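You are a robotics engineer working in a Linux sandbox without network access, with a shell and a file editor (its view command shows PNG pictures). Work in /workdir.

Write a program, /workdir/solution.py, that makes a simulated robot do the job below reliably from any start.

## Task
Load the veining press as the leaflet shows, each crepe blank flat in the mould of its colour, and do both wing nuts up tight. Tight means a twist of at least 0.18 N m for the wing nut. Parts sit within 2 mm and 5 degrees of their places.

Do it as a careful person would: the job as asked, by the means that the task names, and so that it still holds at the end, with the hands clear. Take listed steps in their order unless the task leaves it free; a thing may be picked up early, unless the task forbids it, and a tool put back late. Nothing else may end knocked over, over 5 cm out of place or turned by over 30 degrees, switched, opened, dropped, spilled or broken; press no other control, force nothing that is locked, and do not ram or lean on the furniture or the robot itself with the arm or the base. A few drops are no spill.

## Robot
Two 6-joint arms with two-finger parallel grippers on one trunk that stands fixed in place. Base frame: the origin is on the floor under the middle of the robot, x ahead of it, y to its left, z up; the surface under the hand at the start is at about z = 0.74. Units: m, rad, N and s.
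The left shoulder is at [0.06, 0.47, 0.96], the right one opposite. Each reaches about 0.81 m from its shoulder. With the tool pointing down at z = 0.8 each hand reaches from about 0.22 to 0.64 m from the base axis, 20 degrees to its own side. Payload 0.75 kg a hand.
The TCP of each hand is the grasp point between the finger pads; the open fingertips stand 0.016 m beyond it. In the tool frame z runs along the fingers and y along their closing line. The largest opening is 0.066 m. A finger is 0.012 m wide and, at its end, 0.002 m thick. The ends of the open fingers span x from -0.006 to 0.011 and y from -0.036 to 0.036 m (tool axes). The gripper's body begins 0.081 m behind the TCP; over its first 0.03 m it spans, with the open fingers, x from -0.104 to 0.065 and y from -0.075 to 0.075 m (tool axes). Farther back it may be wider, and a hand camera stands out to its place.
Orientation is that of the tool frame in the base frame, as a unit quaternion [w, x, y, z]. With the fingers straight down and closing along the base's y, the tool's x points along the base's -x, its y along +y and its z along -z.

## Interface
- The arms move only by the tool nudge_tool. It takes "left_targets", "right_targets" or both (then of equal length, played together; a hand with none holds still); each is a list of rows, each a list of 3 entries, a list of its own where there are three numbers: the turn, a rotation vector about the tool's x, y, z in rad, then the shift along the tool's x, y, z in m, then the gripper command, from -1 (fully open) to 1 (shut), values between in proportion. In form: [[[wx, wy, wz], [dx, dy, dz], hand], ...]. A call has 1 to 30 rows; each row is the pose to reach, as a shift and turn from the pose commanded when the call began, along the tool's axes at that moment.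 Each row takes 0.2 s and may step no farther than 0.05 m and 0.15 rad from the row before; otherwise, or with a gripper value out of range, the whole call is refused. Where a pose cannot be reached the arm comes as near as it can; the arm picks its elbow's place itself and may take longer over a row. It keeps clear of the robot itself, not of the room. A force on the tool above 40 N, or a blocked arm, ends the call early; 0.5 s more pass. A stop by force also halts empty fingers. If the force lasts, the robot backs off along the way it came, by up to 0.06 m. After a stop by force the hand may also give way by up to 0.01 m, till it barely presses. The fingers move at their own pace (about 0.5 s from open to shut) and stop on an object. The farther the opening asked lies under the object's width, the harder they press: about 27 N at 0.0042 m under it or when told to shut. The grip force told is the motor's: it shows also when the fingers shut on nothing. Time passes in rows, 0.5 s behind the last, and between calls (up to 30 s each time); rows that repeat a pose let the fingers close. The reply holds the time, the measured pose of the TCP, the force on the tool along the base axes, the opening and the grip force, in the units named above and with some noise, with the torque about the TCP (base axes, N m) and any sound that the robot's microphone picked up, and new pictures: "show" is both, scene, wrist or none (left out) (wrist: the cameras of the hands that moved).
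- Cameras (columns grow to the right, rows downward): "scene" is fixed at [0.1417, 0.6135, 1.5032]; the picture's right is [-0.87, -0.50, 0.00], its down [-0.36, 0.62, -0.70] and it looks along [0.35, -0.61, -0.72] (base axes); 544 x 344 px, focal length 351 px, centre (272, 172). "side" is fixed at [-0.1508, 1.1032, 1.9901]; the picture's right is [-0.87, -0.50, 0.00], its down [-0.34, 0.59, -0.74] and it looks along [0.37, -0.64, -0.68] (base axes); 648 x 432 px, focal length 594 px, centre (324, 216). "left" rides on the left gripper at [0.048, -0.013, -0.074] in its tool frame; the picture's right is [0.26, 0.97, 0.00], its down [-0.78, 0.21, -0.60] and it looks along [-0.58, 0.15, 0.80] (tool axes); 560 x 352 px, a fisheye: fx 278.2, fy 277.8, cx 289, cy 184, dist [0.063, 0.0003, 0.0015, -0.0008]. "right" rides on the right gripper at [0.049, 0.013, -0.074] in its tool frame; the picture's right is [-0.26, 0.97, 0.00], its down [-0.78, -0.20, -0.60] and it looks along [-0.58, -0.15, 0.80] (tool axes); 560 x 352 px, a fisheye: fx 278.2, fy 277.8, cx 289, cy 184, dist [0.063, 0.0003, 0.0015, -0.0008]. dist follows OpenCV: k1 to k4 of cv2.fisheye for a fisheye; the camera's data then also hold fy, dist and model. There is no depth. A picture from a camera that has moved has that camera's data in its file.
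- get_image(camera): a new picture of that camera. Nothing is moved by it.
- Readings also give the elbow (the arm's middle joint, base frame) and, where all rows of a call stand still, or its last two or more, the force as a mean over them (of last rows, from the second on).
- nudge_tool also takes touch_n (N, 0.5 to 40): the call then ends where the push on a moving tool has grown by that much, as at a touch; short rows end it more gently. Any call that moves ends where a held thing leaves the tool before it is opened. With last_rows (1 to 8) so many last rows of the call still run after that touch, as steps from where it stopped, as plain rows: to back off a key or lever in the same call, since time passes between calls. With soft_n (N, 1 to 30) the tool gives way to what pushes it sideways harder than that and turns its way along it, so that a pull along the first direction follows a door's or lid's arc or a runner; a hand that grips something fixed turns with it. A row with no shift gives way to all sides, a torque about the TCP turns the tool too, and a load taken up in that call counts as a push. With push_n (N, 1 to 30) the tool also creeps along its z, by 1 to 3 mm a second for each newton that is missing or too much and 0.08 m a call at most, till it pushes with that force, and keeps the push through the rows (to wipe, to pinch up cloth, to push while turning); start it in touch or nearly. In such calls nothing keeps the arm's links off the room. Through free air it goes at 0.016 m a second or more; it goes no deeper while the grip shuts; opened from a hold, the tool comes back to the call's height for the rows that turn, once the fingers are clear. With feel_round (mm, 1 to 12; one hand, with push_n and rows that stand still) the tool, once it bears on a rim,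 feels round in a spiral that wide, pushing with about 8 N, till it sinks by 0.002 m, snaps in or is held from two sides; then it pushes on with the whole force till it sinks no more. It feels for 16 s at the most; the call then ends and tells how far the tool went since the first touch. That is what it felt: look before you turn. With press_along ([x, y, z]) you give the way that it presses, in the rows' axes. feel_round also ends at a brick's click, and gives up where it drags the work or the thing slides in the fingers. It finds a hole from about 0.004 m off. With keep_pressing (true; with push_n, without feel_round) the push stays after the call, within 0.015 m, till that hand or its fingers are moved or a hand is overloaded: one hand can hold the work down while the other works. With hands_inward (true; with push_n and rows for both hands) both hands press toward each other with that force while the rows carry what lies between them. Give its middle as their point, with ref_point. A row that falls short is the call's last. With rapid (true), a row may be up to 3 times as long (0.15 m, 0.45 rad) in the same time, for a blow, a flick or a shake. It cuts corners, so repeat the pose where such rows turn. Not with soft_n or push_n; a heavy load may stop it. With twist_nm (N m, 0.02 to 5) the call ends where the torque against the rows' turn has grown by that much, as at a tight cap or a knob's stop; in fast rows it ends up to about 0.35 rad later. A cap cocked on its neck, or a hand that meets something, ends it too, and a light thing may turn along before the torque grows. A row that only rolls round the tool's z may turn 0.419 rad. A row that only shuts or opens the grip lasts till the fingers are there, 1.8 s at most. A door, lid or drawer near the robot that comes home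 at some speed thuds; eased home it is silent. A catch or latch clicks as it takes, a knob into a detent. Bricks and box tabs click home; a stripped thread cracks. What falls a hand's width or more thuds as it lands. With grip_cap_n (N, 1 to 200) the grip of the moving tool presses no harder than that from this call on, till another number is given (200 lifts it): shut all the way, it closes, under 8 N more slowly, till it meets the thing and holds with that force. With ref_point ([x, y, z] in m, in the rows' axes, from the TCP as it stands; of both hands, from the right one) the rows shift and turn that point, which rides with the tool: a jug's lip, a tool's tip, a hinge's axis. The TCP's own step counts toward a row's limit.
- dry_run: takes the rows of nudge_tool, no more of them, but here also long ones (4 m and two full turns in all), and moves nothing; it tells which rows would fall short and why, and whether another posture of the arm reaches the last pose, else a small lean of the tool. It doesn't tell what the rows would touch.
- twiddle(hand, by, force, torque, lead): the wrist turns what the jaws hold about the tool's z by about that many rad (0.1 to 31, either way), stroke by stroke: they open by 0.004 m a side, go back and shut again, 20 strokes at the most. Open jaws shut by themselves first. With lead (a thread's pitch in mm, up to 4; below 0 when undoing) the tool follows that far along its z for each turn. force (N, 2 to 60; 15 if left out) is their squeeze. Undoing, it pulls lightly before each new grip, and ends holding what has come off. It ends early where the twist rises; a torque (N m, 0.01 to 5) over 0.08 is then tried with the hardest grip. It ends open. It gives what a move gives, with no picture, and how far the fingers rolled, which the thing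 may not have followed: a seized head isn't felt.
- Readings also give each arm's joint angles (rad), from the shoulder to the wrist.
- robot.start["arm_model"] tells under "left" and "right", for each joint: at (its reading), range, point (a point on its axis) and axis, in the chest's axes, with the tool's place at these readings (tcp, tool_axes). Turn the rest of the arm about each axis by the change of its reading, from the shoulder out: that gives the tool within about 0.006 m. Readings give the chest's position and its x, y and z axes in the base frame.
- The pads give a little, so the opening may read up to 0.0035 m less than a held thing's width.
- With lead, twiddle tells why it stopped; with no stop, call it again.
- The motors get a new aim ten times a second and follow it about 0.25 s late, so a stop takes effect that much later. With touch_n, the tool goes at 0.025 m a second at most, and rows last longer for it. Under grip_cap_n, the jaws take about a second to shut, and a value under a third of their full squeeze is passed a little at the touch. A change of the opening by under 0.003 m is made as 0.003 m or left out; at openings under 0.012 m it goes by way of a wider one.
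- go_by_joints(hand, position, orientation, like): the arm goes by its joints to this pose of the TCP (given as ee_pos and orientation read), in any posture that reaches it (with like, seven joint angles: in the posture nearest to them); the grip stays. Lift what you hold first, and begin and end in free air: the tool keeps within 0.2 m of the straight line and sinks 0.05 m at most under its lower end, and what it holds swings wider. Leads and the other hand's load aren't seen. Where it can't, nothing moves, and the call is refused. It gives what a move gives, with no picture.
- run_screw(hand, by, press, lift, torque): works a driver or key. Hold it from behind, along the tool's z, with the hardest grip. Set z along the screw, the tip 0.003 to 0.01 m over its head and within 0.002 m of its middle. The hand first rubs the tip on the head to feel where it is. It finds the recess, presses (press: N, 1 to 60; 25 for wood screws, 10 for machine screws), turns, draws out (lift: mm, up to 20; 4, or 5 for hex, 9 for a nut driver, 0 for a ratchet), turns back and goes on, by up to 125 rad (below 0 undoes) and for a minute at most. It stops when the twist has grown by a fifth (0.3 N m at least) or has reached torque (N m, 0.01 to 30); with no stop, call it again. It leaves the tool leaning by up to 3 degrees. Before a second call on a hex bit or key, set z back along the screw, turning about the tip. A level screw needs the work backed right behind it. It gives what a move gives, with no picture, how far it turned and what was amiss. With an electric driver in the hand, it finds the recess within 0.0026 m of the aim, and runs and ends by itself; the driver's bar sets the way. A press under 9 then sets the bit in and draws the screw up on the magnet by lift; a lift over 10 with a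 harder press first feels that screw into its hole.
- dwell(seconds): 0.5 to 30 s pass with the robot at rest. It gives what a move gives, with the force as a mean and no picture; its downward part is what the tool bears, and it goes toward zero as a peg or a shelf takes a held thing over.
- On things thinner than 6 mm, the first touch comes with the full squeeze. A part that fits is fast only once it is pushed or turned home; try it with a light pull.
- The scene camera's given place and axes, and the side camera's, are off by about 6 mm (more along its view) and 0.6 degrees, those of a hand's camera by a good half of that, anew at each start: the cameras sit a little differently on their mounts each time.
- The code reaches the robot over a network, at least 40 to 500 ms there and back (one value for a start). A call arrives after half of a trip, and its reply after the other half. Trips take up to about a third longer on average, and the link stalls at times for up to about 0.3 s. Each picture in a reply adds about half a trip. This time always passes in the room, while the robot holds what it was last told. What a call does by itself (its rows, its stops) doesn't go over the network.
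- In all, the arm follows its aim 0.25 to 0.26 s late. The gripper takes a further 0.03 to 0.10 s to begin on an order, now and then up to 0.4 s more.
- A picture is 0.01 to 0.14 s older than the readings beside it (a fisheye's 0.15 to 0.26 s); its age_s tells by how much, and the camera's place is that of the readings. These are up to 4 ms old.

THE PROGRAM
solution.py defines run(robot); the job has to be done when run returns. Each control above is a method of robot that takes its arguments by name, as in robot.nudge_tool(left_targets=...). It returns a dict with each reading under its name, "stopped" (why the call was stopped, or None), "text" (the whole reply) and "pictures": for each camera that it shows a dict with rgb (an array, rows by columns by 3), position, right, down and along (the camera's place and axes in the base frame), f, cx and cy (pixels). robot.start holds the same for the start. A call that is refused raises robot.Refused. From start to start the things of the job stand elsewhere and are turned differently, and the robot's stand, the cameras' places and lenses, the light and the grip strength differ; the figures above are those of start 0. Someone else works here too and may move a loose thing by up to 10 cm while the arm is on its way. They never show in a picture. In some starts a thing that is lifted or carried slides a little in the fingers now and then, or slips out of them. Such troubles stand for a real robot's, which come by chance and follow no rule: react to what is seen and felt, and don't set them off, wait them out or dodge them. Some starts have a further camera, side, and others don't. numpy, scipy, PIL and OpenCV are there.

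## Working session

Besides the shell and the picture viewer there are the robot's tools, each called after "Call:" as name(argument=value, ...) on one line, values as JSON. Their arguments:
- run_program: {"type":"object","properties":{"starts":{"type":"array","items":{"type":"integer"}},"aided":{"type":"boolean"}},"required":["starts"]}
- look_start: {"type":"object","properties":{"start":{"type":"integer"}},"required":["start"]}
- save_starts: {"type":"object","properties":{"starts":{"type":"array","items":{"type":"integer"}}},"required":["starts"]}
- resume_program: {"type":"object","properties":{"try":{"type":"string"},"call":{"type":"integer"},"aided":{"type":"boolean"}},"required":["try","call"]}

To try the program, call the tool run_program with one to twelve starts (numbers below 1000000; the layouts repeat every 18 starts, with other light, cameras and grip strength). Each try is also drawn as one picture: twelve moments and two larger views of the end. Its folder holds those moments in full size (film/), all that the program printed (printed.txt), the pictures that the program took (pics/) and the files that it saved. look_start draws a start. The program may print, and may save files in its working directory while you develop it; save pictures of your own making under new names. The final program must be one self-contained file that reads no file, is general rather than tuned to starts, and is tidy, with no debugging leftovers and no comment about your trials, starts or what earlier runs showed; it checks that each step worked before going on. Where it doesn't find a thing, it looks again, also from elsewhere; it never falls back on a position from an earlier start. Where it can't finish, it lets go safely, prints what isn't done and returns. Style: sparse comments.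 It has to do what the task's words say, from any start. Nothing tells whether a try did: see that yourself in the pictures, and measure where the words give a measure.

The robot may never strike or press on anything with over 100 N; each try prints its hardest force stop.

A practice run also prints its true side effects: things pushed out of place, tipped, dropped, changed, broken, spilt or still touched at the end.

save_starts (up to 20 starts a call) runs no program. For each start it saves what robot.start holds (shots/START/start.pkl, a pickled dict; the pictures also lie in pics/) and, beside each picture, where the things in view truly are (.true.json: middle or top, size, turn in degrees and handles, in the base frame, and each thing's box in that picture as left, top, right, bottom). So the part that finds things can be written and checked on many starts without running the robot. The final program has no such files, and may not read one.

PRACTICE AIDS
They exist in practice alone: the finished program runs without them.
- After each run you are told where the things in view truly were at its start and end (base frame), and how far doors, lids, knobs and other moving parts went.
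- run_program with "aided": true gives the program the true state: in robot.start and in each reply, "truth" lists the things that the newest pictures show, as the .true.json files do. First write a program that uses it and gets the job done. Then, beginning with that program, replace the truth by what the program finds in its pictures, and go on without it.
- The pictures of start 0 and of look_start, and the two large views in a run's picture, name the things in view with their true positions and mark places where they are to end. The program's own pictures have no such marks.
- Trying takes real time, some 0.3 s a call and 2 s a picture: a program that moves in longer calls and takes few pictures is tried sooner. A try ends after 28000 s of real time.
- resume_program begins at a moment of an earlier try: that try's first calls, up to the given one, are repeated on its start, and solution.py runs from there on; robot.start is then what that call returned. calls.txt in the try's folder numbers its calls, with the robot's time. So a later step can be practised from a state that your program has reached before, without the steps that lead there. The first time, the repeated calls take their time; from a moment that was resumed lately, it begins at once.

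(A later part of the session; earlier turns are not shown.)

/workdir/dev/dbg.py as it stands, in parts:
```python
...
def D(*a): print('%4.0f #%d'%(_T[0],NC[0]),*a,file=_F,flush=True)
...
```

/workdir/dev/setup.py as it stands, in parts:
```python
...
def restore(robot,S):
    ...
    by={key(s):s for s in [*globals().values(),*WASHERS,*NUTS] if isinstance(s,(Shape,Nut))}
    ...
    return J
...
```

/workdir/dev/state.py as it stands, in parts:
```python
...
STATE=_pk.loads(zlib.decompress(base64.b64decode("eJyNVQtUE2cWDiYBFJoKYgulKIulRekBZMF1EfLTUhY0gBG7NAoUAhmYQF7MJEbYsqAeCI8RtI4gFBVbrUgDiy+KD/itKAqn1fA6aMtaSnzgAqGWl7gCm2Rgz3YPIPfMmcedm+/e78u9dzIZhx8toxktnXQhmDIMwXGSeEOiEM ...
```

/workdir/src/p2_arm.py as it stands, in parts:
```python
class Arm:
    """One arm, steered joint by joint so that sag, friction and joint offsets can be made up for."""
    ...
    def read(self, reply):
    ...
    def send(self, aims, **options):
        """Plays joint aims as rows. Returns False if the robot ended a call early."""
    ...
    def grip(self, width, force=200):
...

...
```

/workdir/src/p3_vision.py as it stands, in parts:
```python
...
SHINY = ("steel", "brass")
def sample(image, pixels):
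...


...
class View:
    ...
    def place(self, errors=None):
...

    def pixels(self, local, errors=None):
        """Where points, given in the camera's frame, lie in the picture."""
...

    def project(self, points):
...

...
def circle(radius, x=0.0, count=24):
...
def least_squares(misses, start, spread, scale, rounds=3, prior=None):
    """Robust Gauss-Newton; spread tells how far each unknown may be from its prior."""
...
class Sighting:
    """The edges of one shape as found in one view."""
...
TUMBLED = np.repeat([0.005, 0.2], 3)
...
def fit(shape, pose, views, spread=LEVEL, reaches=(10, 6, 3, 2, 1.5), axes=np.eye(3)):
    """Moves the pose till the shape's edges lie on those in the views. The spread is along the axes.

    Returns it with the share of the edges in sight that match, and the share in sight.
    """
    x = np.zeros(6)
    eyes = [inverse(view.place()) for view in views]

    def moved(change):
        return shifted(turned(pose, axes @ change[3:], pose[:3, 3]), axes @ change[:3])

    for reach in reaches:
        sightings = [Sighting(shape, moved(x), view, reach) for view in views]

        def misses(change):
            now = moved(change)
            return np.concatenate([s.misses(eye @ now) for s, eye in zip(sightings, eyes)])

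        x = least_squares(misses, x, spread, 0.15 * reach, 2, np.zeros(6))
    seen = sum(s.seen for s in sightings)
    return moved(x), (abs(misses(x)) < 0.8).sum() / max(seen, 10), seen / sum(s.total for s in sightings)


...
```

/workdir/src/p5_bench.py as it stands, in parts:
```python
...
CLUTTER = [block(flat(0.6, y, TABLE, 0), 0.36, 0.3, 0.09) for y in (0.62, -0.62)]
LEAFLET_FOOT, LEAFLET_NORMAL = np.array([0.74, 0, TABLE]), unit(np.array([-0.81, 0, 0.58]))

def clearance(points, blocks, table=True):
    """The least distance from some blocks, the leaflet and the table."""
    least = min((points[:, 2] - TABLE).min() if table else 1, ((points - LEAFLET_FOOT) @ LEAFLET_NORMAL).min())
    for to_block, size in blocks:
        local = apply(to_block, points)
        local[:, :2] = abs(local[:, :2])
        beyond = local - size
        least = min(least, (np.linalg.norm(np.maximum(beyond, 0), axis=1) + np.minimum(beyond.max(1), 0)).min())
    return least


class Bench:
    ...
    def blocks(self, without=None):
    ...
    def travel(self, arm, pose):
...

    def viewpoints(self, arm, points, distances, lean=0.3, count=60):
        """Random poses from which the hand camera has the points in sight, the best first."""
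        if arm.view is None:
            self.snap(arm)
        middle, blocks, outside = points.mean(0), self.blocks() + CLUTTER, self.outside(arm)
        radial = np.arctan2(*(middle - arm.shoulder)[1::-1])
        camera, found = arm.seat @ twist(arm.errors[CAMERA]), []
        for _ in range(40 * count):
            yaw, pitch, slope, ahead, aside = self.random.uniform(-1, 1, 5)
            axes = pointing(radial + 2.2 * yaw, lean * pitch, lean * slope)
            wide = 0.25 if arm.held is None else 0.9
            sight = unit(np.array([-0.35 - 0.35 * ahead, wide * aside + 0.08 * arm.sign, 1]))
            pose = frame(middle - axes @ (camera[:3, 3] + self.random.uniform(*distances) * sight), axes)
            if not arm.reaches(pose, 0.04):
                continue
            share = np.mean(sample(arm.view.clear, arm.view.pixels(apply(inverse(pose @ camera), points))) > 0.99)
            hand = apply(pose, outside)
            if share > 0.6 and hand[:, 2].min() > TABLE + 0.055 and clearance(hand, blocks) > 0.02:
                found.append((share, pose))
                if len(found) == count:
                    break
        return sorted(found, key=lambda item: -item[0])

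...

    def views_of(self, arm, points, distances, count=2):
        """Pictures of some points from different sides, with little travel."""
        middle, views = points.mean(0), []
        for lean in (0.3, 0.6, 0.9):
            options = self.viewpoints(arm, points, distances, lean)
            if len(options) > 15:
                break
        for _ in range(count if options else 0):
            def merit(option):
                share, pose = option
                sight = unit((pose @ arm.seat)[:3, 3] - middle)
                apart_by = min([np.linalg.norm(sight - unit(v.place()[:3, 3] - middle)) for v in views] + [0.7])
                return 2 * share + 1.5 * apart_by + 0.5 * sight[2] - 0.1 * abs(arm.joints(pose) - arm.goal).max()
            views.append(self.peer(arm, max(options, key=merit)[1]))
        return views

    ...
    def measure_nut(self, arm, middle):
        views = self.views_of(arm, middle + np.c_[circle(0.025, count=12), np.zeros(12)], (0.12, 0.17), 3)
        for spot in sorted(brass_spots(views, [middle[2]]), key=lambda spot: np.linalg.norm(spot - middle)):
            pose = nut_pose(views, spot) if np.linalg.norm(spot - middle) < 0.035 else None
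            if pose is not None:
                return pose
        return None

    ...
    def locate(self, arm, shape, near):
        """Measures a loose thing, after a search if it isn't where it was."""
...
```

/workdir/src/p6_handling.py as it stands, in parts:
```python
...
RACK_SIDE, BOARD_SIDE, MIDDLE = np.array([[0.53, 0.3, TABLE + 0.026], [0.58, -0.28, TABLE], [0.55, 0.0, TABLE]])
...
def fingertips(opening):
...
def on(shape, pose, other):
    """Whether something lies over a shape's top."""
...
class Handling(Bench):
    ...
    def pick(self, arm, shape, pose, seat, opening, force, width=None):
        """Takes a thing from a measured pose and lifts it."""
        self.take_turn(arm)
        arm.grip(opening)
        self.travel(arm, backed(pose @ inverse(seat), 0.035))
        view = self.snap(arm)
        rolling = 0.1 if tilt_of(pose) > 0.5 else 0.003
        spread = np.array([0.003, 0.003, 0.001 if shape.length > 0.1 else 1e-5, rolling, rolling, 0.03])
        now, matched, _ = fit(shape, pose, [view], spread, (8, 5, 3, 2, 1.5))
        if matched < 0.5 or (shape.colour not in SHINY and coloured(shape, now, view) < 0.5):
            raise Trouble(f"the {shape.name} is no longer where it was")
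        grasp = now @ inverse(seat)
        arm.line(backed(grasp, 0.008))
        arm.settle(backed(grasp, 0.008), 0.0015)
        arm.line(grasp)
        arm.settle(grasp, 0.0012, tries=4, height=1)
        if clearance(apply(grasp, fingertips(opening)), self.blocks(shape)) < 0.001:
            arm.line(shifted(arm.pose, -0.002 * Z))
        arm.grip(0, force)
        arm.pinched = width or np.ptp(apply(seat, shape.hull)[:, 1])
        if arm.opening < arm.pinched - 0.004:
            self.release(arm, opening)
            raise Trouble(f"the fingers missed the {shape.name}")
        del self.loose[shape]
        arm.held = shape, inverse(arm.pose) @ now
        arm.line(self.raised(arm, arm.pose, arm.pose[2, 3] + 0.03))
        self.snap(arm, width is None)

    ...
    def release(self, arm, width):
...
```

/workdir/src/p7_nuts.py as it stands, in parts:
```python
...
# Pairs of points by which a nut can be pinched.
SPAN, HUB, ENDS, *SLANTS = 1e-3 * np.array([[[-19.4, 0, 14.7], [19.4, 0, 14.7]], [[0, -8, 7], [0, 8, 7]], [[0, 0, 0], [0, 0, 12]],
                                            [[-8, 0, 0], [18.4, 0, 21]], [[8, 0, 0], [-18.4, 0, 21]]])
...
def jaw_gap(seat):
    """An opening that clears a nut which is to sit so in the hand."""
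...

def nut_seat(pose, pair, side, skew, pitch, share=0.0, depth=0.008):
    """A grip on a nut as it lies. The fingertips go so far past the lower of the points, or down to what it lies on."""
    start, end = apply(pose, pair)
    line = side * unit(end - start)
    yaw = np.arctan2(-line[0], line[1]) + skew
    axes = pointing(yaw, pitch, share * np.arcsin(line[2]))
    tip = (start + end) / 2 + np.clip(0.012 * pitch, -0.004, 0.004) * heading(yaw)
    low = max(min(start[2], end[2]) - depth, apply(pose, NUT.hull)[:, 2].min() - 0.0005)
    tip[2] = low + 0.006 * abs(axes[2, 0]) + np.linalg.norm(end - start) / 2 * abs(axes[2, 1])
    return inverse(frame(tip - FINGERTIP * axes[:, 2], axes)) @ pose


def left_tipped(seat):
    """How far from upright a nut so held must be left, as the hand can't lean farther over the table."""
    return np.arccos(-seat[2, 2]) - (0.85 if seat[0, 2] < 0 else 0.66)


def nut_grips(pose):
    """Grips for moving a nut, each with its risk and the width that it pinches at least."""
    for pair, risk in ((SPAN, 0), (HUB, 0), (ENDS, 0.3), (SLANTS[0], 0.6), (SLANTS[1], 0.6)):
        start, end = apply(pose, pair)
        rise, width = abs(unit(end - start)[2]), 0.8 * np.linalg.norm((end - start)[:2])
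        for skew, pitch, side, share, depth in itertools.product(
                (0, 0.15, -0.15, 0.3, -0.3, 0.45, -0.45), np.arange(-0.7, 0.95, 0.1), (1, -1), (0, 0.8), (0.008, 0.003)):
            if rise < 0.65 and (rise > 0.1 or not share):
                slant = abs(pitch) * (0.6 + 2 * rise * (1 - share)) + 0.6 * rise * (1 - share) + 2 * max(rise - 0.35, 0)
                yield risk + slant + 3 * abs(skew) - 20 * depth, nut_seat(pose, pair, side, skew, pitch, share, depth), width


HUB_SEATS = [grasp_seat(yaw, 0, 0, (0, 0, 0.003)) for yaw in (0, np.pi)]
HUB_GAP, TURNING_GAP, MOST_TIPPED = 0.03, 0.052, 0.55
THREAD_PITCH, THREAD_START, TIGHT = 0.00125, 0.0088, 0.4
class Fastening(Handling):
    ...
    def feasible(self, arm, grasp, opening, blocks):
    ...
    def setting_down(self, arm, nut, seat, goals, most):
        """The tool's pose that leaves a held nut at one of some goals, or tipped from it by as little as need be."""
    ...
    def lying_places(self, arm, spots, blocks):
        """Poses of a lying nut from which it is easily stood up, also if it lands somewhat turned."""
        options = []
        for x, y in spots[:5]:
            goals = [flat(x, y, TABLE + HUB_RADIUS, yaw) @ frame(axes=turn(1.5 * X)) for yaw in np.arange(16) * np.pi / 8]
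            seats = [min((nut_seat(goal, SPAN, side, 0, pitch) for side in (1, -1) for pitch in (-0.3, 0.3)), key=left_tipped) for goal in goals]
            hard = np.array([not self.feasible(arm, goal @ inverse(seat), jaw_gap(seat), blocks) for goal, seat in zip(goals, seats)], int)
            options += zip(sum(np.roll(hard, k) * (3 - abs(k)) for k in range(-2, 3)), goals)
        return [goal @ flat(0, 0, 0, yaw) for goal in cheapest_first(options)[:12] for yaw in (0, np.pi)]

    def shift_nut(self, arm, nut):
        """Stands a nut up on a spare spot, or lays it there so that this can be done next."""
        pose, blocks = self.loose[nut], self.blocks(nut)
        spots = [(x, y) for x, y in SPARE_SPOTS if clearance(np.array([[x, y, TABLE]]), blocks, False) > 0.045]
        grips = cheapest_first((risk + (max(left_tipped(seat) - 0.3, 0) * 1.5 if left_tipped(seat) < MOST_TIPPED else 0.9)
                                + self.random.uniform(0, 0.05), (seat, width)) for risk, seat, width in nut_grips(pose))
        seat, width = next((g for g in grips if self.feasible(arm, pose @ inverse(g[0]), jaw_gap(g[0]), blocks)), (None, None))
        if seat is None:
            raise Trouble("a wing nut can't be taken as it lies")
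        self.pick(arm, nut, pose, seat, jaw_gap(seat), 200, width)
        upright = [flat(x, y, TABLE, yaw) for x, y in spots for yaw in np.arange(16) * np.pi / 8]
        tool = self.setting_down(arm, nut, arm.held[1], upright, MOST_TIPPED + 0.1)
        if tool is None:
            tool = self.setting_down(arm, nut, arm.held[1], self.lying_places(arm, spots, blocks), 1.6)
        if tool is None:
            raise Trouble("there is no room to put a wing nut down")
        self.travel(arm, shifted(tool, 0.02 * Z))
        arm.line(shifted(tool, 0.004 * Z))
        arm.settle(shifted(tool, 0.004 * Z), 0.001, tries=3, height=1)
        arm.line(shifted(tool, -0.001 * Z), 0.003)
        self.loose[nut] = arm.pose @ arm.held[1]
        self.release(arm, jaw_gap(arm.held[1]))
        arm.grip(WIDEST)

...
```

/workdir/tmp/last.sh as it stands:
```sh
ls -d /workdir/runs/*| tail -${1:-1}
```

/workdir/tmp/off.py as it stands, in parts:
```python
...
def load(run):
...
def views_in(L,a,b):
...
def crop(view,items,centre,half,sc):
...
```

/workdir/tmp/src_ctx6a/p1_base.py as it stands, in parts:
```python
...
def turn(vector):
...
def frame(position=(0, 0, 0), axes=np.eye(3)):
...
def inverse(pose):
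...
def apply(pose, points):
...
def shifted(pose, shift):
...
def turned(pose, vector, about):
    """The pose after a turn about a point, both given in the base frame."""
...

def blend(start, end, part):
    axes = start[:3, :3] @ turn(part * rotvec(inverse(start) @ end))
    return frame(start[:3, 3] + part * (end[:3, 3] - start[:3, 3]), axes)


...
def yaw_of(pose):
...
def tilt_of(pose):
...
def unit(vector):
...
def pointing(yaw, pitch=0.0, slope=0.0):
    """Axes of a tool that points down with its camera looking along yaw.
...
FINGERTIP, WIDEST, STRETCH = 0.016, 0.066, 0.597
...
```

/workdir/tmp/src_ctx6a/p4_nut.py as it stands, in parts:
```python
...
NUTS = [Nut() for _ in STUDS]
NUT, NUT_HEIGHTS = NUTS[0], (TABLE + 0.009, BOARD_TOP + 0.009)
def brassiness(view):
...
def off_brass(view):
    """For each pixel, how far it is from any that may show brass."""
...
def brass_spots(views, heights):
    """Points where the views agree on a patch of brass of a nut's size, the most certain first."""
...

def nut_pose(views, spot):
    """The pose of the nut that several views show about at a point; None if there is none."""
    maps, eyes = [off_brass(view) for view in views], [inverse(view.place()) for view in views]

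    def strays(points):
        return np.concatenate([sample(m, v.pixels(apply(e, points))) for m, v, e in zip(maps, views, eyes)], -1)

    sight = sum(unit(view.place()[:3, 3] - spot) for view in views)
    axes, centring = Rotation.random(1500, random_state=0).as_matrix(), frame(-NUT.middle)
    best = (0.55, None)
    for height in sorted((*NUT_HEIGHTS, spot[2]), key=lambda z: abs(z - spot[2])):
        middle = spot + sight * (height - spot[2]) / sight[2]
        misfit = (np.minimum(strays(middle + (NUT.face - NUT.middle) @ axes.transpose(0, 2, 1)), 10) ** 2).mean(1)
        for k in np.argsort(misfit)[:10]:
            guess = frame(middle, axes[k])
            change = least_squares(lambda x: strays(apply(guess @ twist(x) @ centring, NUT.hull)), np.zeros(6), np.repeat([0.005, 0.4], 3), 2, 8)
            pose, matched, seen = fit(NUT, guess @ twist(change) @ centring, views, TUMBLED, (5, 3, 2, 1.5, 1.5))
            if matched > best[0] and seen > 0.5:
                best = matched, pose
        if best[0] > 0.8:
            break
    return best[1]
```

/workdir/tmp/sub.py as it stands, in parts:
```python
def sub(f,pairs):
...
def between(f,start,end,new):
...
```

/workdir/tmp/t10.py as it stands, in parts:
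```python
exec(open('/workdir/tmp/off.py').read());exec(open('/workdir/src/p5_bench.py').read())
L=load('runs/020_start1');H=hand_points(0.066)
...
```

View /workdir/tmp/a.png

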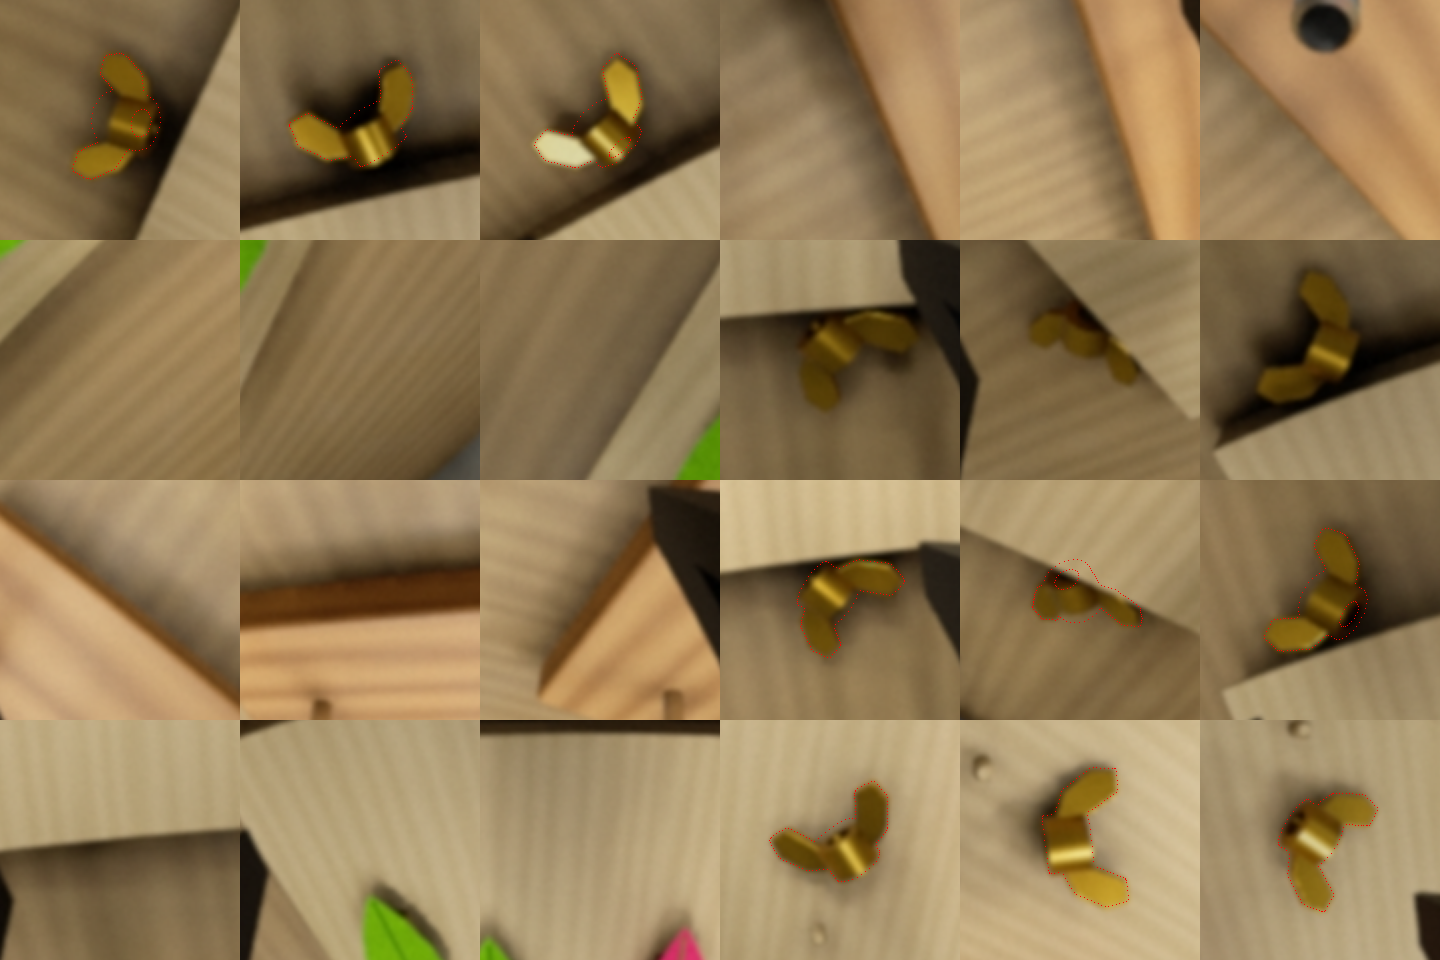

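```bash
cd /workdir && cat > tmp/ed.py <<'E'
import sys;sys.path.insert(0,'/workdir/tmp')
from sub import *
between('src/p4_nut.py',"def nut_pose",None,'''def overlap(pose, view, brass):
    """How well a nut's silhouette and the brass about it agree in a view."""
    drawn = np.zeros(brass.shape, np.uint8)
    for lump in NUT.lumps:
        cv2.fillConvexPoly(drawn, cv2.convexHull(np.round(16 * view.project(apply(pose, lump))).astype(np.int32)), 1, shift=4)
    inner, around = cv2.erode(drawn, np.ones((3, 3), np.uint8)) * view.clear, (cv2.dilate(drawn, np.ones((21, 21), np.uint8)) - drawn)
    return (inner * np.maximum(brass, view.glaring)).sum() / max(inner.sum() + (around * brass).sum(), 100)


def nut_freedom(pose):
    """How a nut at rest may be off a pose: the spread and its axes."""
    lying = abs(pose[2, 2]) < 0.05
    axes = turn(np.arctan2(pose[1, 2], pose[0, 2]) * Z)
    return np.array([0.005, 0.005, 0.0003, 0.1 if lying else 1e-4, 1e-4, 0.2]), axes


RESTING = [np.eye(3), turn(2.13 * X)] + [turn(np.pi / 2 * X) @ turn(roll * Z) for roll in (-0.32, 0, 0.32)]


def nut_pose(views, spot):
    """The pose of the nut that several views show about at a point; None if there is none."""
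    maps, eyes = [off_brass(view) for view in views], [inverse(view.place()) for view in views]
    brass = [(brassiness(view) > 0.5) * view.clear for view in views]
    sight = sum(unit(view.place()[:3, 3] - spot) for view in views)

    def strays(points):
        return np.concatenate([sample(m, v.pixels(apply(e, points))) for m, v, e in zip(maps, views, eyes)], -1)

    def at(height, axes):
        return frame(spot + sight * (height - spot[2]) / sight[2] - axes @ NUT.middle, axes)

    resting = [at(floor - ((NUT.hull - NUT.middle) @ axes[2]).min(), turn(yaw * Z) @ axes)
               for floor in (TABLE, BOARD_TOP) for axes in RESTING for yaw in np.arange(32) * np.pi / 16]
    tumbled = [at(spot[2], axes) for axes in Rotation.random(1500, random_state=0).as_matrix()]
    best = (0.62, None)
    for guesses, freedom, doubt in ((resting, nut_freedom, 0), (tumbled, lambda pose: (TUMBLED, np.eye(3)), 0.05)):
        misfit = (np.minimum(strays(np.array([apply(guess, NUT.face) for guess in guesses])), 10) ** 2).mean(1)
        for k in np.argsort(misfit)[:14]:
            spread, axes = freedom(guesses[k])
            change = least_squares(lambda x: strays(apply(nudged(guesses[k], x, axes), NUT.hull)), np.zeros(6), spread, 2, 6)
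            pose, matched, seen = fit(NUT, nudged(guesses[k], change, axes), views, spread, (5, 3, 2, 1.5, 1.5), axes)
            merit = (matched + np.mean([overlap(pose, *pair) for pair in zip(views, brass)])) / 2 - doubt
            if merit > best[0] and seen > 0.5:
                best = merit, pose
        if best[0] > 0.82:
            break
    return best[1]

''')
sub('src/p3_vision.py',[("""
    def moved(change):
        return shifted(turned(pose, axes @ change[3:], pose[:3, 3]), axes @ change[:3])

    for reach in reaches:
        sightings = [Sighting(shape, moved(x), view, reach) for view in views]

        def misses(change):
            now = moved(change)
""","""    for reach in reaches:
        sightings = [Sighting(shape, nudged(pose, x, axes), view, reach) for view in views]

        def misses(change):
            now = nudged(pose, change, axes)
"""),("    return moved(x), (abs","    return nudged(pose, x, axes), (abs")])
sub('src/p1_base.py',[("def blend(",'''def nudged(pose, change, axes):
    """The pose after a shift along some axes and a turn about them."""
    return shifted(turned(pose, axes @ change[3:], pose[:3, 3]), axes @ change[:3])


def blend(''')])
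E
python3 tmp/ed.py
cat > tmp/t43.py <<'E'
exec(open('/workdir/tmp/off.py').read())
import re
rows=[]
for run in sys.argv[1:]:
  L=load(run)
  for l in open(run+'/dbg.txt'):
    m=re.match(r'\s*\d+ #(\d+) measure right wing nut -> (.*)',l)
    if not m: continue
    n=int(m[1]);V=views_in(L,n-8,n)[-3:]
    if len(V)<3: continue
    e=np.array([v.place()[:3,3] for v in V]);S=brass_spots(V,NUT_HEIGHTS)
    d=np.array([v.sight(np.array([289.,150])) for v in V]);A=np.eye(3)-d[:,:,None]*d[:,None];c=np.linalg.solve(A.sum(0),np.einsum('kij,kj->i',A,e))
    if m[2]!='None': c=np.array([float(x) for x in m[2][1:].split()[:3]])/1e3
    S=sorted(S,key=lambda s:np.linalg.norm(s-c));t=time.time()
    if not S: continue
    p=nut_pose(V,S[0])
    if p is None: print(n,m[2],'NONE',S[0]*1e3);continue
    sp,ax=nut_freedom(p)
    print(n,m[2],'->',p[:3,3]*1e3,'yaw %.0f tilt %.1f roll %.0f'%tuple(np.degrees([yaw_of(p),tilt_of(p),np.arcsin(p[2,0])])),'m %.2f'%fit(NUT,p,V,sp,(1.5,),ax)[1],np.array([overlap(p,v,(brassiness(v)>0.5)*v.clear) for v in V]),'%.1fs'%(time.time()-t))
    rows.append(np.hstack([crop(v,[(NUT,p)],apply(p,NUT.middle),45,2) for v in V]))
rows+=[0*rows[0]]*(-len(rows)%3)
cv2.imwrite('tmp/a.png',np.vstack([np.hstack(rows[k:k+3]) for k in range(0,len(rows),3)]))
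E
python3 tmp/t43.py runs/049_start3 runs/049_start7
```

```text
57 (614.6 -428.6 755.2 yaw 11.5 tilt 115.8 roll 23) -> [ 617.2  -426.16  748.24] yaw 11 tilt 90.0 roll 20 m 0.60 [0.87 0.86 0.86] 1.0s
79 (560.4 -344.3 766.4 yaw 39.3 tilt 89.8 roll 1) -> [ 560.41 -344.42  766.21] yaw -142 tilt 90.0 roll 0 m 0.64 [0.96 0.85 0.95] 1.0s
99 (609.3 -438.8 749.4 yaw -170.3 tilt 90.0 roll -20) -> [ 609.76 -439.03  748.65] yaw 9 tilt 90.5 roll 17 m 0.67 [0.83 0.92 0.85] 1.0s
121 None NONE [ 616.79 -450.22  760.93]
130 None NONE [526.34 -54.96 753.57]
137 (611.8 -444.8 751.2 yaw 40.4 tilt 98.5 roll 17) NONE [ 619.13 -452.05  750.34]
155 None -> [ 653.74 -489.84  740.27] yaw 93 tilt 0.0 roll 0 m 0.89 [0.89 0.92 0.86] 0.6s
163 (504.1 -359.8 766.4 yaw -144.7 tilt 91.1 roll -18) -> [ 504.04 -359.87  766.14] yaw -145 tilt 90.0 roll -18 m 0.74 [0.95 0.94 0.96] 0.5s
188 (653.7 -489.7 740.3 yaw -86.2 tilt 1.5 roll -1) -> [ 654.04 -490.05  740.07] yaw -87 tilt 0.0 roll -0 m 0.82 [0.94 0.89 0.89] 0.6s
212 (299.2 -359.5 740.6 yaw -179.3 tilt 0.9 roll -1) -> [ 299.13 -359.31  740.44] yaw 1 tilt 0.0 roll 0 m 0.86 [0.87 0.81 0.84] 0.6s
218 (504.1 -359.7 764.0 yaw -145.2 tilt 84.2 roll -18) -> [ 503.8  -360.11  765.58] yaw -145 tilt 90.0 roll -18 m 0.70 [0.96 0.95 0.94] 0.5s
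246 (301.3 -297.8 753.3 yaw -35.4 tilt 123.4 roll 1) -> [ 301.55 -297.7   752.86] yaw -35 tilt 122.0 roll 0 m 0.77 [0.93 0.97 0.97] 0.5s
274 (341.4 -289.3 747.8 yaw 20.3 tilt 89.1 roll -17) -> [ 341.36 -289.25  748.04] yaw 20 tilt 90.0 roll -17 m 0.67 [0.96 0.93 0.95] 1.1s
296 (334.6 -272.9 740.0 yaw 108.7 tilt 1.7 roll -1) -> [ 334.24 -272.54  740.28] yaw -71 tilt 0.0 roll -0 m 0.87 [0.81 0.74 0.94] 0.6s
56 (498.1 -353.4 766.6 yaw 68.9 tilt 89.9 roll 0) -> [ 498.14 -353.35  766.51] yaw 69 tilt 90.0 roll 0 m 0.77 [0.98 0.97 0.95] 0.5s
66 (498.5 -353.2 766.2 yaw -112.0 tilt 89.6 roll 0) -> [ 498.51 -353.18  766.23] yaw 68 tilt 90.0 roll -0 m 0.75 [0.92 0.65 0.93] 1.0s
73 (605.2 -176.9 747.8 yaw -177.6 tilt 90.1 roll 2) -> [ 605.25 -176.79  747.93] yaw -178 tilt 90.0 roll -1 m 0.67 [0.95 0.94 0.89] 1.0s
93 (451.5 -355.8 765.9 yaw -117.1 tilt 89.1 roll 18) -> [ 451.49 -355.79  766.1 ] yaw 63 tilt 90.0 roll -18 m 0.76 [0.97 0.94 0.91] 0.6s
117 (463.7 -367.9 771.2 yaw 88.5 tilt 121.9 roll -0) -> [ 463.7  -367.94  771.1 ] yaw 89 tilt 122.0 roll -0 m 0.75 [0.94 0.91 0.97] 0.5s
143 (341.4 -359.1 748.0 yaw 19.9 tilt 87.0 roll -18) -> [ 341.45 -359.29  748.27] yaw 20 tilt 90.0 roll -18 m 0.77 [0.96 0.92 0.92] 0.5s
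175 (299.1 -355.9 740.1 yaw 161.5 tilt 0.7 roll -1) -> [ 298.99 -355.93  740.08] yaw 161 tilt 0.0 roll -0 m 0.87 [0.83 0.73 0.79] 0.6s
183 (605.7 -176.7 746.9 yaw -178.2 tilt 84.4 roll -6) -> [ 605.41 -176.79  747.67] yaw -178 tilt 90.0 roll -1 m 0.69 [0.98 0.93 0.93] 0.9s
195 (604.8 -176.7 749.5 yaw 0.7 tilt 95.8 roll -1) -> [ 605.14 -176.67  748.23] yaw -178 tilt 89.9 roll 0 m 0.65 [0.95 0.92 0.94] 0.9s
231 (335.7 -289.6 748.0 yaw 21.5 tilt 89.9 roll 18) -> [ 335.72 -289.57  747.98] yaw 22 tilt 89.7 roll 18 m 0.83 [0.96 0.97 0.96] 0.5s
250 (335.8 -286.0 740.7 yaw -87.0 tilt 1.4 roll 1) -> [ 335.67 -285.75  740.44] yaw -87 tilt 0.0 roll 0 m 0.87 [0.79 0.75 0.86] 0.5s
```

```bash
cd /workdir && cat > tmp/ed.py <<'E'
import sys;sys.path.insert(0,'/workdir/tmp')
from sub import *
between('src/p7_nuts.py',"def nut_seat","def left_tipped",'''def nut_seat(pose, pair, side, skew, pitch, share=0.0, depth=0.008):
    """A grip on a nut as it lies. The fingertips go so far past the lower of the points, or down to what it lies on."""
    start, end = apply(pose, pair)
    line = side * unit(end - start)
    axes = pointing(np.arctan2(-line[0], line[1]) + skew, pitch, share * np.arcsin(line[2]))
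    low = max(min(start[2], end[2]) - depth, apply(pose, NUT.hull)[:, 2].min())
    height = low + 0.006 * abs(axes[2, 0]) + np.linalg.norm(end - start) / 2 * abs(axes[2, 1])
    middle = (start + end) / 2
    return inverse(frame(middle + ((height - middle[2]) / axes[2, 2] - FINGERTIP) * axes[:, 2], axes)) @ pose


''')
sub('src/p7_nuts.py',[("[[-19.4, 0, 14.7], [19.4, 0, 14.7]]","[[-19.4, 0, 16], [19.4, 0, 16]]"),("(0.85 if seat[0, 2] < 0 else 0.66)","(0.93 if seat[0, 2] < 0 else 0.75)"),
("max(left_tipped(seat) - 0.3, 0) * 1.5","max(left_tipped(seat) - 0.45, 0) * 3"),("TURNING_GAP, MOST_TIPPED = 0.03, 0.052, 0.55","TURNING_GAP, MOST_TIPPED = 0.03, 0.052, 0.6"),
("jaw_gap(seat), 200, width)","jaw_gap(seat), 7, width)"),("for pitch in (-0.3, 0.3)","for pitch in (-0.2, 0.2)")])
sub('src/p6_handling.py',[("""        if clearance(apply(grasp, fingertips(opening)), self.blocks(shape)) < 0.001:
            arm.line(shifted(arm.pose, -0.002 * Z))
""","""        if clearance(apply(grasp, fingertips(opening)), self.blocks(shape)) < 0.001:
            arm.line(shifted(arm.pose, -0.004 * Z), 0.003)
"""),("""        rolling = 0.1 if tilt_of(pose) > 0.5 else 0.003
        spread = np.array([0.003, 0.003, 0.001 if shape.length > 0.1 else 1e-5, rolling, rolling, 0.03])
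        now, matched, _ = fit(shape, pose, [view], spread, (8, 5, 3, 2, 1.5))
""","""        spread, axes = np.array([0.003, 0.003, 0.001 if shape.length > 0.1 else 1e-5, 0.003, 0.003, 0.03]), np.eye(3)
        if shape in NUTS:
            spread, axes = nut_freedom(pose)
            spread[2] = 1e-5
        now, matched, _ = fit(shape, pose, [view], spread, (8, 5, 3, 2, 1.5), axes)
"""),("        if matched < 0.5 or (shape.colour not in SHINY","        if matched < 0.45 or (shape.colour not in SHINY")])
sub('src/p5_bench.py',[("""def clearance(points, blocks, table=True):
    \"\"\"The least distance from some blocks, the leaflet and the table.\"\"\"
    least = min((points[:, 2] - TABLE).min() if table else 1, ((points - LEAFLET_FOOT) @ LEAFLET_NORMAL).min())
    for to_block, size in blocks:
        local = apply(to_block, points)
        local[:, :2] = abs(local[:, :2])
        beyond = local - size
        least = min(least, (np.linalg.norm(np.maximum(beyond, 0), axis=1) + np.minimum(beyond.max(1), 0)).min())
    return least
""","""def distances(points, blocks):
    \"\"\"For each point, how far it is from the nearest block; less than zero inside one.\"\"\"
    frames, sizes = map(np.array, zip(*blocks))
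    local = points @ frames[:, :3, :3].transpose(0, 2, 1) + frames[:, None, :3, 3]
    local[..., :2] = abs(local[..., :2])
    beyond = local - sizes[:, None]
    return (np.linalg.norm(np.maximum(beyond, 0), axis=2) + np.minimum(beyond.max(2), 0)).min(0)


def clearance(points, blocks):
    \"\"\"The least distance from some blocks, the leaflet and the table.\"\"\"
    return min((points[:, 2] - TABLE).min(), ((points - LEAFLET_FOOT) @ LEAFLET_NORMAL).min(), distances(points, blocks).min())
"""),
("""                found.append((share, pose))
""","""                lines = points[::len(points) // 12 + 1] + np.arange(0.008, 0.05, 0.008)[:, None, None] * -(axes @ sight)
                hidden = (distances(lines.reshape(-1, 3), blocks[:len(blocks) - len(self.loose)]) < 0).reshape(len(lines), -1).any(0)
                found.append((share - hidden.mean(), pose))
"""),("self.blocks() + CLUTTER, self.outside","CLUTTER + self.blocks(), self.outside"),
("circle(0.025, count=12), np.zeros(12)], (0.12, 0.17), 3)","circle(0.02, count=11), np.full(11, -0.004)], (0.12, 0.17), 3)"),
("def viewpoints(self, arm, points, distances,","def viewpoints(self, arm, points, ranges,"),("self.random.uniform(*distances)","self.random.uniform(*ranges)"),
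("def views_of(self, arm, points, distances,","def views_of(self, arm, points, ranges,"),("self.viewpoints(arm, points, distances, lean)","self.viewpoints(arm, points, ranges, lean)")])
sub('src/p7_nuts.py',[("clearance(np.array([[x, y, TABLE]]), blocks, False) > 0.045","distances(np.array([[x, y, TABLE]]), blocks)[0] > 0.045")])
E
python3 tmp/ed.py; python3 tmp/emb.py runs/049_start7/s1.pkl
cat > dev/e34.py <<'E'

_g=Arm.grip
def _gg(self,w,f=200):
    z=self.pose;r=_g(self,w,f)
    if w==0:
        t=apply(self.pose,fingertips(0.04));D('   closed: open %.1f'%(self.opening*1e3),'tips z',t[:,2]*1e3,'force',self.reply['right_contact_force']);self.send([self.aim],show='wrist')
    return r
Arm.grip=_gg
def topple(J,arm,n):
    pose=J.loose[n];blocks=J.blocks(n)
    seat=next(s for p in(0.7,-0.7,0.6,-0.6) for side in(1,-1) for s in[nut_seat(pose,SPAN,side,0,p)] if J.feasible(arm,pose@inverse(s),jaw_gap(s),blocks))
    J.pick(arm,n,pose,seat,jaw_gap(seat),7,0.03)
    tool=J.setting_down(arm,n,arm.held[1],J.lying_places(arm,[(0.3,-0.36)],blocks),1.6)
    J.travel(arm,shifted(tool,0.01*Z));arm.line(tool,0.003);J.loose[n]=arm.pose@arm.held[1];J.release(arm,0.05);arm.grip(WIDEST)
@guarded
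def run(robot):
    J=restore(robot,STATE);arm=J.right;n=NUTS[0]
    for k in range(16):
        try:
            pose=J.locate(arm,n,BOARD_SIDE)
            if tilt_of(pose)<0.1: topple(J,arm,n)
            else: J.shift_nut(arm,n)
        except Trouble as e:
            D('TROUBLE',e);arm.held=None;arm.grip(WIDEST)
E
./build.sh dev/dbg.py dev/setup.py dev/state.py dev/e34.py
```

```text
(no output)
```

Call:
resume_program(try="runs/049_start7", call=87)

```text
start 7: the program ran to its end; ended at 506 s after 160 calls; force stops 0; side effects: none; picture: runs/050_start7/film.png
truly, at the start (base frame, m): veining press base middle [0.591, 0.035, 0.788], turned -55.0 degrees; leaf mould middle [0.567, 0.282, 0.773], turned -84.0 degrees; wired leaf blank middle [0.691, -0.347, 0.767], turned -90.0 degrees; petal mould middle [0.416, 0.266, 0.773], turned -84.0 degrees; wired petal blank middle [0.626, -0.347, 0.767], turned -90.0 degrees; cover mould middle [0.643, 0.29, 0.773], turned -84.0 degrees; pressure plate middle [0.492, 0.274, 0.773], turned -84.0 degrees; thick washer middle [0.491, -0.287, 0.767], turned -90.0 degrees; thick washer middle [0.491, -0.407, 0.767], turned -90.0 degrees; wing nut middle [0.608, -0.166, 0.748], turned -178.0 degrees; wing nut middle [0.511, -0.357, 0.766], turned 68.0 degrees; blank board middle [0.591, -0.347, 0.755], turned -90.0 degrees; mould board middle [0.529, 0.278, 0.753], turned -84.0 degrees; blue linen napkin middle [0.527, -0.61, 0.76], its own corners [[0.514, -0.612, 0.741], [0.455, -0.666, 0.741], [0.544, -0.642, 0.787], [0.643, -0.587, 0.741]], 16% lying open
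truly, at the end (base frame, m): veining press base middle [0.591, 0.035, 0.788], turned -55.0 degrees; leaf mould middle [0.567, 0.282, 0.773], turned -84.0 degrees; wired leaf blank middle [0.642, -0.372, 0.767], turned -95.0 degrees; petal mould middle [0.416, 0.266, 0.773], turned -84.0 degrees; wired petal blank middle [0.577, -0.366, 0.767], turned -95.0 degrees; cover mould middle [0.643, 0.29, 0.773], turned -84.0 degrees; pressure plate middle [0.492, 0.274, 0.773], turned -84.0 degrees; thick washer middle [0.449, -0.293, 0.767], turned -96.0 degrees; thick washer middle [0.437, -0.412, 0.767], turned -95.0 degrees; wing nut middle [0.608, -0.166, 0.748], turned -178.0 degrees; wing nut middle [0.3, -0.35, 0.75], turned -44.0 degrees; blank board middle [0.542, -0.363, 0.755], turned -95.0 degrees; blue linen napkin middle [0.527, -0.61, 0.76], its own corners [[0.514, -0.612, 0.741], [0.455, -0.666, 0.741], [0.544, -0.642, 0.787], [0.643, -0.587, 0.741]], 16% lying open; mould board middle [0.529, 0.278, 0.753], turned -84.0 degrees; yellow t-shirt middle [0.568, 0.568, 0.775], its own corners (two of the hem, then the upper outer ends) [[0.628, 0.593, 0.741], [0.578, 0.546, 0.741], [0.464, 0.58, 0.742], [0.544, 0.608, 0.741]], the middle of its top edge [0.553, 0.589, 0.817], 17% lying open
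```

```bash
cd /workdir; for r in $(sh tmp/last.sh 1); do echo $r; cat $r/dbg.txt | sed 's/(np.float64.*//' | cut -c1-200; done
```

```text
/workdir/runs/050_start7
 220 #10 measure right wing nut -> (451.6 -356.0 766.2 yaw 62.8 tilt 90.0 roll -18)
 220 #10 pick wing nut at (451.6 -356.0 766.2 yaw 62.8 tilt 90.0 roll -18) toolz [-0.18  0.09 -0.98] tooly [0.46 0.89 0.  ] seat [15.68 -0.   12.25] 
 241 #22    closed: open 12.2 tips z [761.3  757.85 763.58 760.12] force [-0.1, 0.3, 1.2]
 246 #25 TROUBLE the fingers missed the wing nut
 261 #33 measure right wing nut -> (438.7 -364.8 766.3 yaw 26.4 tilt 90.0 roll 18)
 261 #33 pick wing nut at (438.7 -364.8 766.3 yaw 26.4 tilt 90.0 roll 18) toolz [-0.09  0.18 -0.98] tooly [0.9  0.44 0.  ] seat [15.68 -0.   12.25] 
 282 #44   STOP right stopped in row 2 (right hand): the held thing left the tool; the commanded pose is now the measured one ['stopped in row 2 (right hand): the held thing left the tool; the command
 282 #44    closed: open 16.4 tips z [757.92 757.51 760.17 759.77] force [0.1, -0.9, 2.3]
 287 #47 TROUBLE the fingers missed the wing nut
 303 #56 measure right wing nut -> (433.4 -355.4 758.4 yaw -61.4 tilt 0.0 roll 0)
 303 #56 pick wing nut at (433.4 -355.4 758.4 yaw -61.4 tilt 0.0 roll 0) toolz [ 0.57  0.31 -0.76] tooly [-0.48  0.88  0.  ] seat [10.31 -0.   22.83] 
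 320 #66    closed: open 38.5 tips z [773.67 773.68 765.96 765.97] force [-0.1, -1.5, 0.2]
 325 #70    picked open 38.5 vs plan [-1.62 -0.18  0.31 -0.07 -0.14  0.53]
 325 #70 setting_down nut (300.0 -360.1 747.8 yaw -157.5 tilt 80.2 roll -0) toolz [-0.25  0.6  -0.76]
 354 #83 measure right wing nut -> (296.6 -360.9 748.2 yaw 23.3 tilt 89.9 roll 18)
 354 #83 pick wing nut at (296.6 -360.9 748.2 yaw 23.3 tilt 89.9 roll 18) toolz [ 0.14  0.28 -0.95] tooly [0.89 0.38 0.25] seat [15.67  0.   17.08] 
 378 #95    closed: open 38.2 tips z [749.37 739.92 751.73 742.28] force [-4.5, -3.1, 14.7]
 383 #99    held wing nut m 0.56 moved [ 0.76 -1.51  0.01 -0.    0.    5.15]
 383 #99    picked open 38.2 vs plan [ 1.26  0.62  0.26  0.65 -0.02  4.6 ]
 383 #99 setting_down nut (300.2 -356.5 743.1 yaw -0.2 tilt 22.9 roll 1) toolz [-0.04 -0.82 -0.57]
 417 #114 measure right wing nut -> (299.0 -356.4 740.1 yaw 4.3 tilt 0.0 roll 0)
 417 #114 pick wing nut at (299.0 -356.4 740.1 yaw 4.3 tilt 0.0 roll 0) toolz [ 0.05 -0.64 -0.76] tooly [1.   0.07 0.  ] seat [10.31  0.   22.83] 
 438 #124    closed: open 38.5 tips z [755.4  755.88 747.72 748.2 ] force [-0.2, 0.2, -0.3]
 442 #127    held wing nut m 0.78 moved [-0.18 -1.51 -0.   -0.    0.    0.03]
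 442 #127    picked open 38.5 vs plan [-0.94 -0.23  0.36 -0.67 -0.31  0.22]
 442 #127 setting_down nut (300.0 -360.1 747.8 yaw 22.5 tilt 80.2 roll 0) toolz [-0.26  0.59 -0.76]
 468 #139 measure right wing nut -> (301.7 -359.3 747.9 yaw 23.0 tilt 90.0 roll -16)
 468 #139 pick wing nut at (301.7 -359.3 747.9 yaw 23.0 tilt 90.0 roll -16) toolz [-0.08  0.18 -0.98] tooly [ 0.92  0.39 -0.  ] seat [15.68 -0.   12.26] 
 484 #149    closed: open 28.1 tips z [739.52 740.63 741.85 742.96] force [0.6, 0.4, 4.0]
 485 #150   STOP right stopped in row 1 (right hand): the held thing left the tool; the commanded pose is now the measured one ['stopped in row 1 (right hand): the held thing left the tool; the comman
 488 #152 TROUBLE the fingers missed the wing nut
 506 #160 measure right wing nut -> (296.7 -349.7 740.0 yaw -44.6 tilt 0.0 roll 0)
 506 #160 Traceback (most recent call last):
  File "solution.py", line 1616, in run
    try: f(robot)
         ~^^^^^^^
  File "solution.py", line 1695, in run
    if tilt_of(pose)<0.1: topple(J,arm,n)
                          ~~~~~~^^^^^^^^^
  File "solution.py", line 1685, in topple
    seat=next(s for p in(0.7,-0.7,0.6,-0.6) for side in(1,-1) for s in[nut_seat(pose,SPAN,side,0,p)] if J.feasible(arm,pose@inverse(s),jaw_gap(s),blocks))
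StopIteration

 506 #160 cpu 10
```

```bash
cd /workdir && cat > tmp/ed.py <<'E'
import sys;sys.path.insert(0,'/workdir/tmp')
from sub import *
sub('src/p7_nuts.py',[("(1, -1), (0, 0.8), (0.008, 0.003)):","(1, -1), (1, 0.5), (0.008, 0.003)):"),("if rise < 0.65 and (rise > 0.1 or not share):","if rise < 0.65:"),
("slant = abs(pitch) * (0.6 + 2 * rise * (1 - share)) + 0.6 * rise * (1 - share) + 2","slant = 0.6 * abs(pitch) + 5 * rise * (1 - share) + 2"),("skew, pitch, share=0.0,","skew, pitch, share=1.0,")])
sub('src/p6_handling.py',[("arm.line(shifted(arm.pose, -0.004 * Z), 0.003)","arm.line(shifted(arm.pose, -0.0025 * Z), 0.003)")])
sub('dev/e34.py',[("for p in(0.7,-0.7,0.6,-0.6)","for p in(0.7,-0.7,0.6,-0.6,0.5,-0.5,0.4,-0.4,0.3,-0.3,0.2,0)"),("range(16)","range(20)")])
E
python3 tmp/ed.py; ./build.sh dev/dbg.py dev/setup.py dev/state.py dev/e34.py
```

```text
(no output)
```

Call:
resume_program(try="runs/049_start7", call=87)

```text
start 7: the program ran to its end; ended at 1505 s after 612 calls; force stops 0; side effects: none; picture: runs/051_start7/film.png
truly, at the start (base frame, m): veining press base middle [0.591, 0.035, 0.788], turned -55.0 degrees; leaf mould middle [0.567, 0.282, 0.773], turned -84.0 degrees; wired leaf blank middle [0.691, -0.347, 0.767], turned -90.0 degrees; petal mould middle [0.416, 0.266, 0.773], turned -84.0 degrees; wired petal blank middle [0.626, -0.347, 0.767], turned -90.0 degrees; cover mould middle [0.643, 0.29, 0.773], turned -84.0 degrees; pressure plate middle [0.492, 0.274, 0.773], turned -84.0 degrees; thick washer middle [0.491, -0.287, 0.767], turned -90.0 degrees; thick washer middle [0.491, -0.407, 0.767], turned -90.0 degrees; wing nut middle [0.608, -0.166, 0.748], turned -178.0 degrees; wing nut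 middle [0.511, -0.357, 0.766], turned 68.0 degrees; blank board middle [0.591, -0.347, 0.755], turned -90.0 degrees; mould board middle [0.529, 0.278, 0.753], turned -84.0 degrees; blue linen napkin middle [0.527, -0.61, 0.76], its own corners [[0.514, -0.612, 0.741], [0.455, -0.666, 0.741], [0.544, -0.642, 0.787], [0.643, -0.587, 0.741]], 16% lying open
truly, at the end (base frame, m): veining press base middle [0.591, 0.035, 0.788], turned -55.0 degrees; leaf mould middle [0.567, 0.282, 0.773], turned -84.0 degrees; wired leaf blank middle [0.643, -0.371, 0.767], turned -96.0 degrees; petal mould middle [0.416, 0.266, 0.773], turned -84.0 degrees; wired petal blank middle [0.578, -0.365, 0.767], turned -96.0 degrees; cover mould middle [0.643, 0.29, 0.773], turned -84.0 degrees; pressure plate middle [0.492, 0.274, 0.773], turned -84.0 degrees; thick washer middle [0.438, -0.411, 0.767], turned -96.0 degrees; wing nut middle [0.608, -0.166, 0.748], turned -178.0 degrees; wing nut middle [0.267, -0.269, 0.75], turned 9.0 degrees; blank board middle [0.543, -0.361, 0.755], turned -96.0 degrees; blue linen napkin middle [0.527, -0.61, 0.76], its own corners [[0.514, -0.612, 0.741], [0.455, -0.666, 0.741], [0.544, -0.642, 0.787], [0.643, -0.587, 0.741]], 16% lying open; mould board middle [0.529, 0.278, 0.753], turned -84.0 degrees; yellow t-shirt middle [0.568, 0.568, 0.775], its own corners (two of the hem, then the upper outer ends) [[0.628, 0.593, 0.741], [0.578, 0.546, 0.741], [0.464, 0.58, 0.742], [0.544, 0.608, 0.741]], the middle of its top edge [0.553, 0.589, 0.817], 17% lying open
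```

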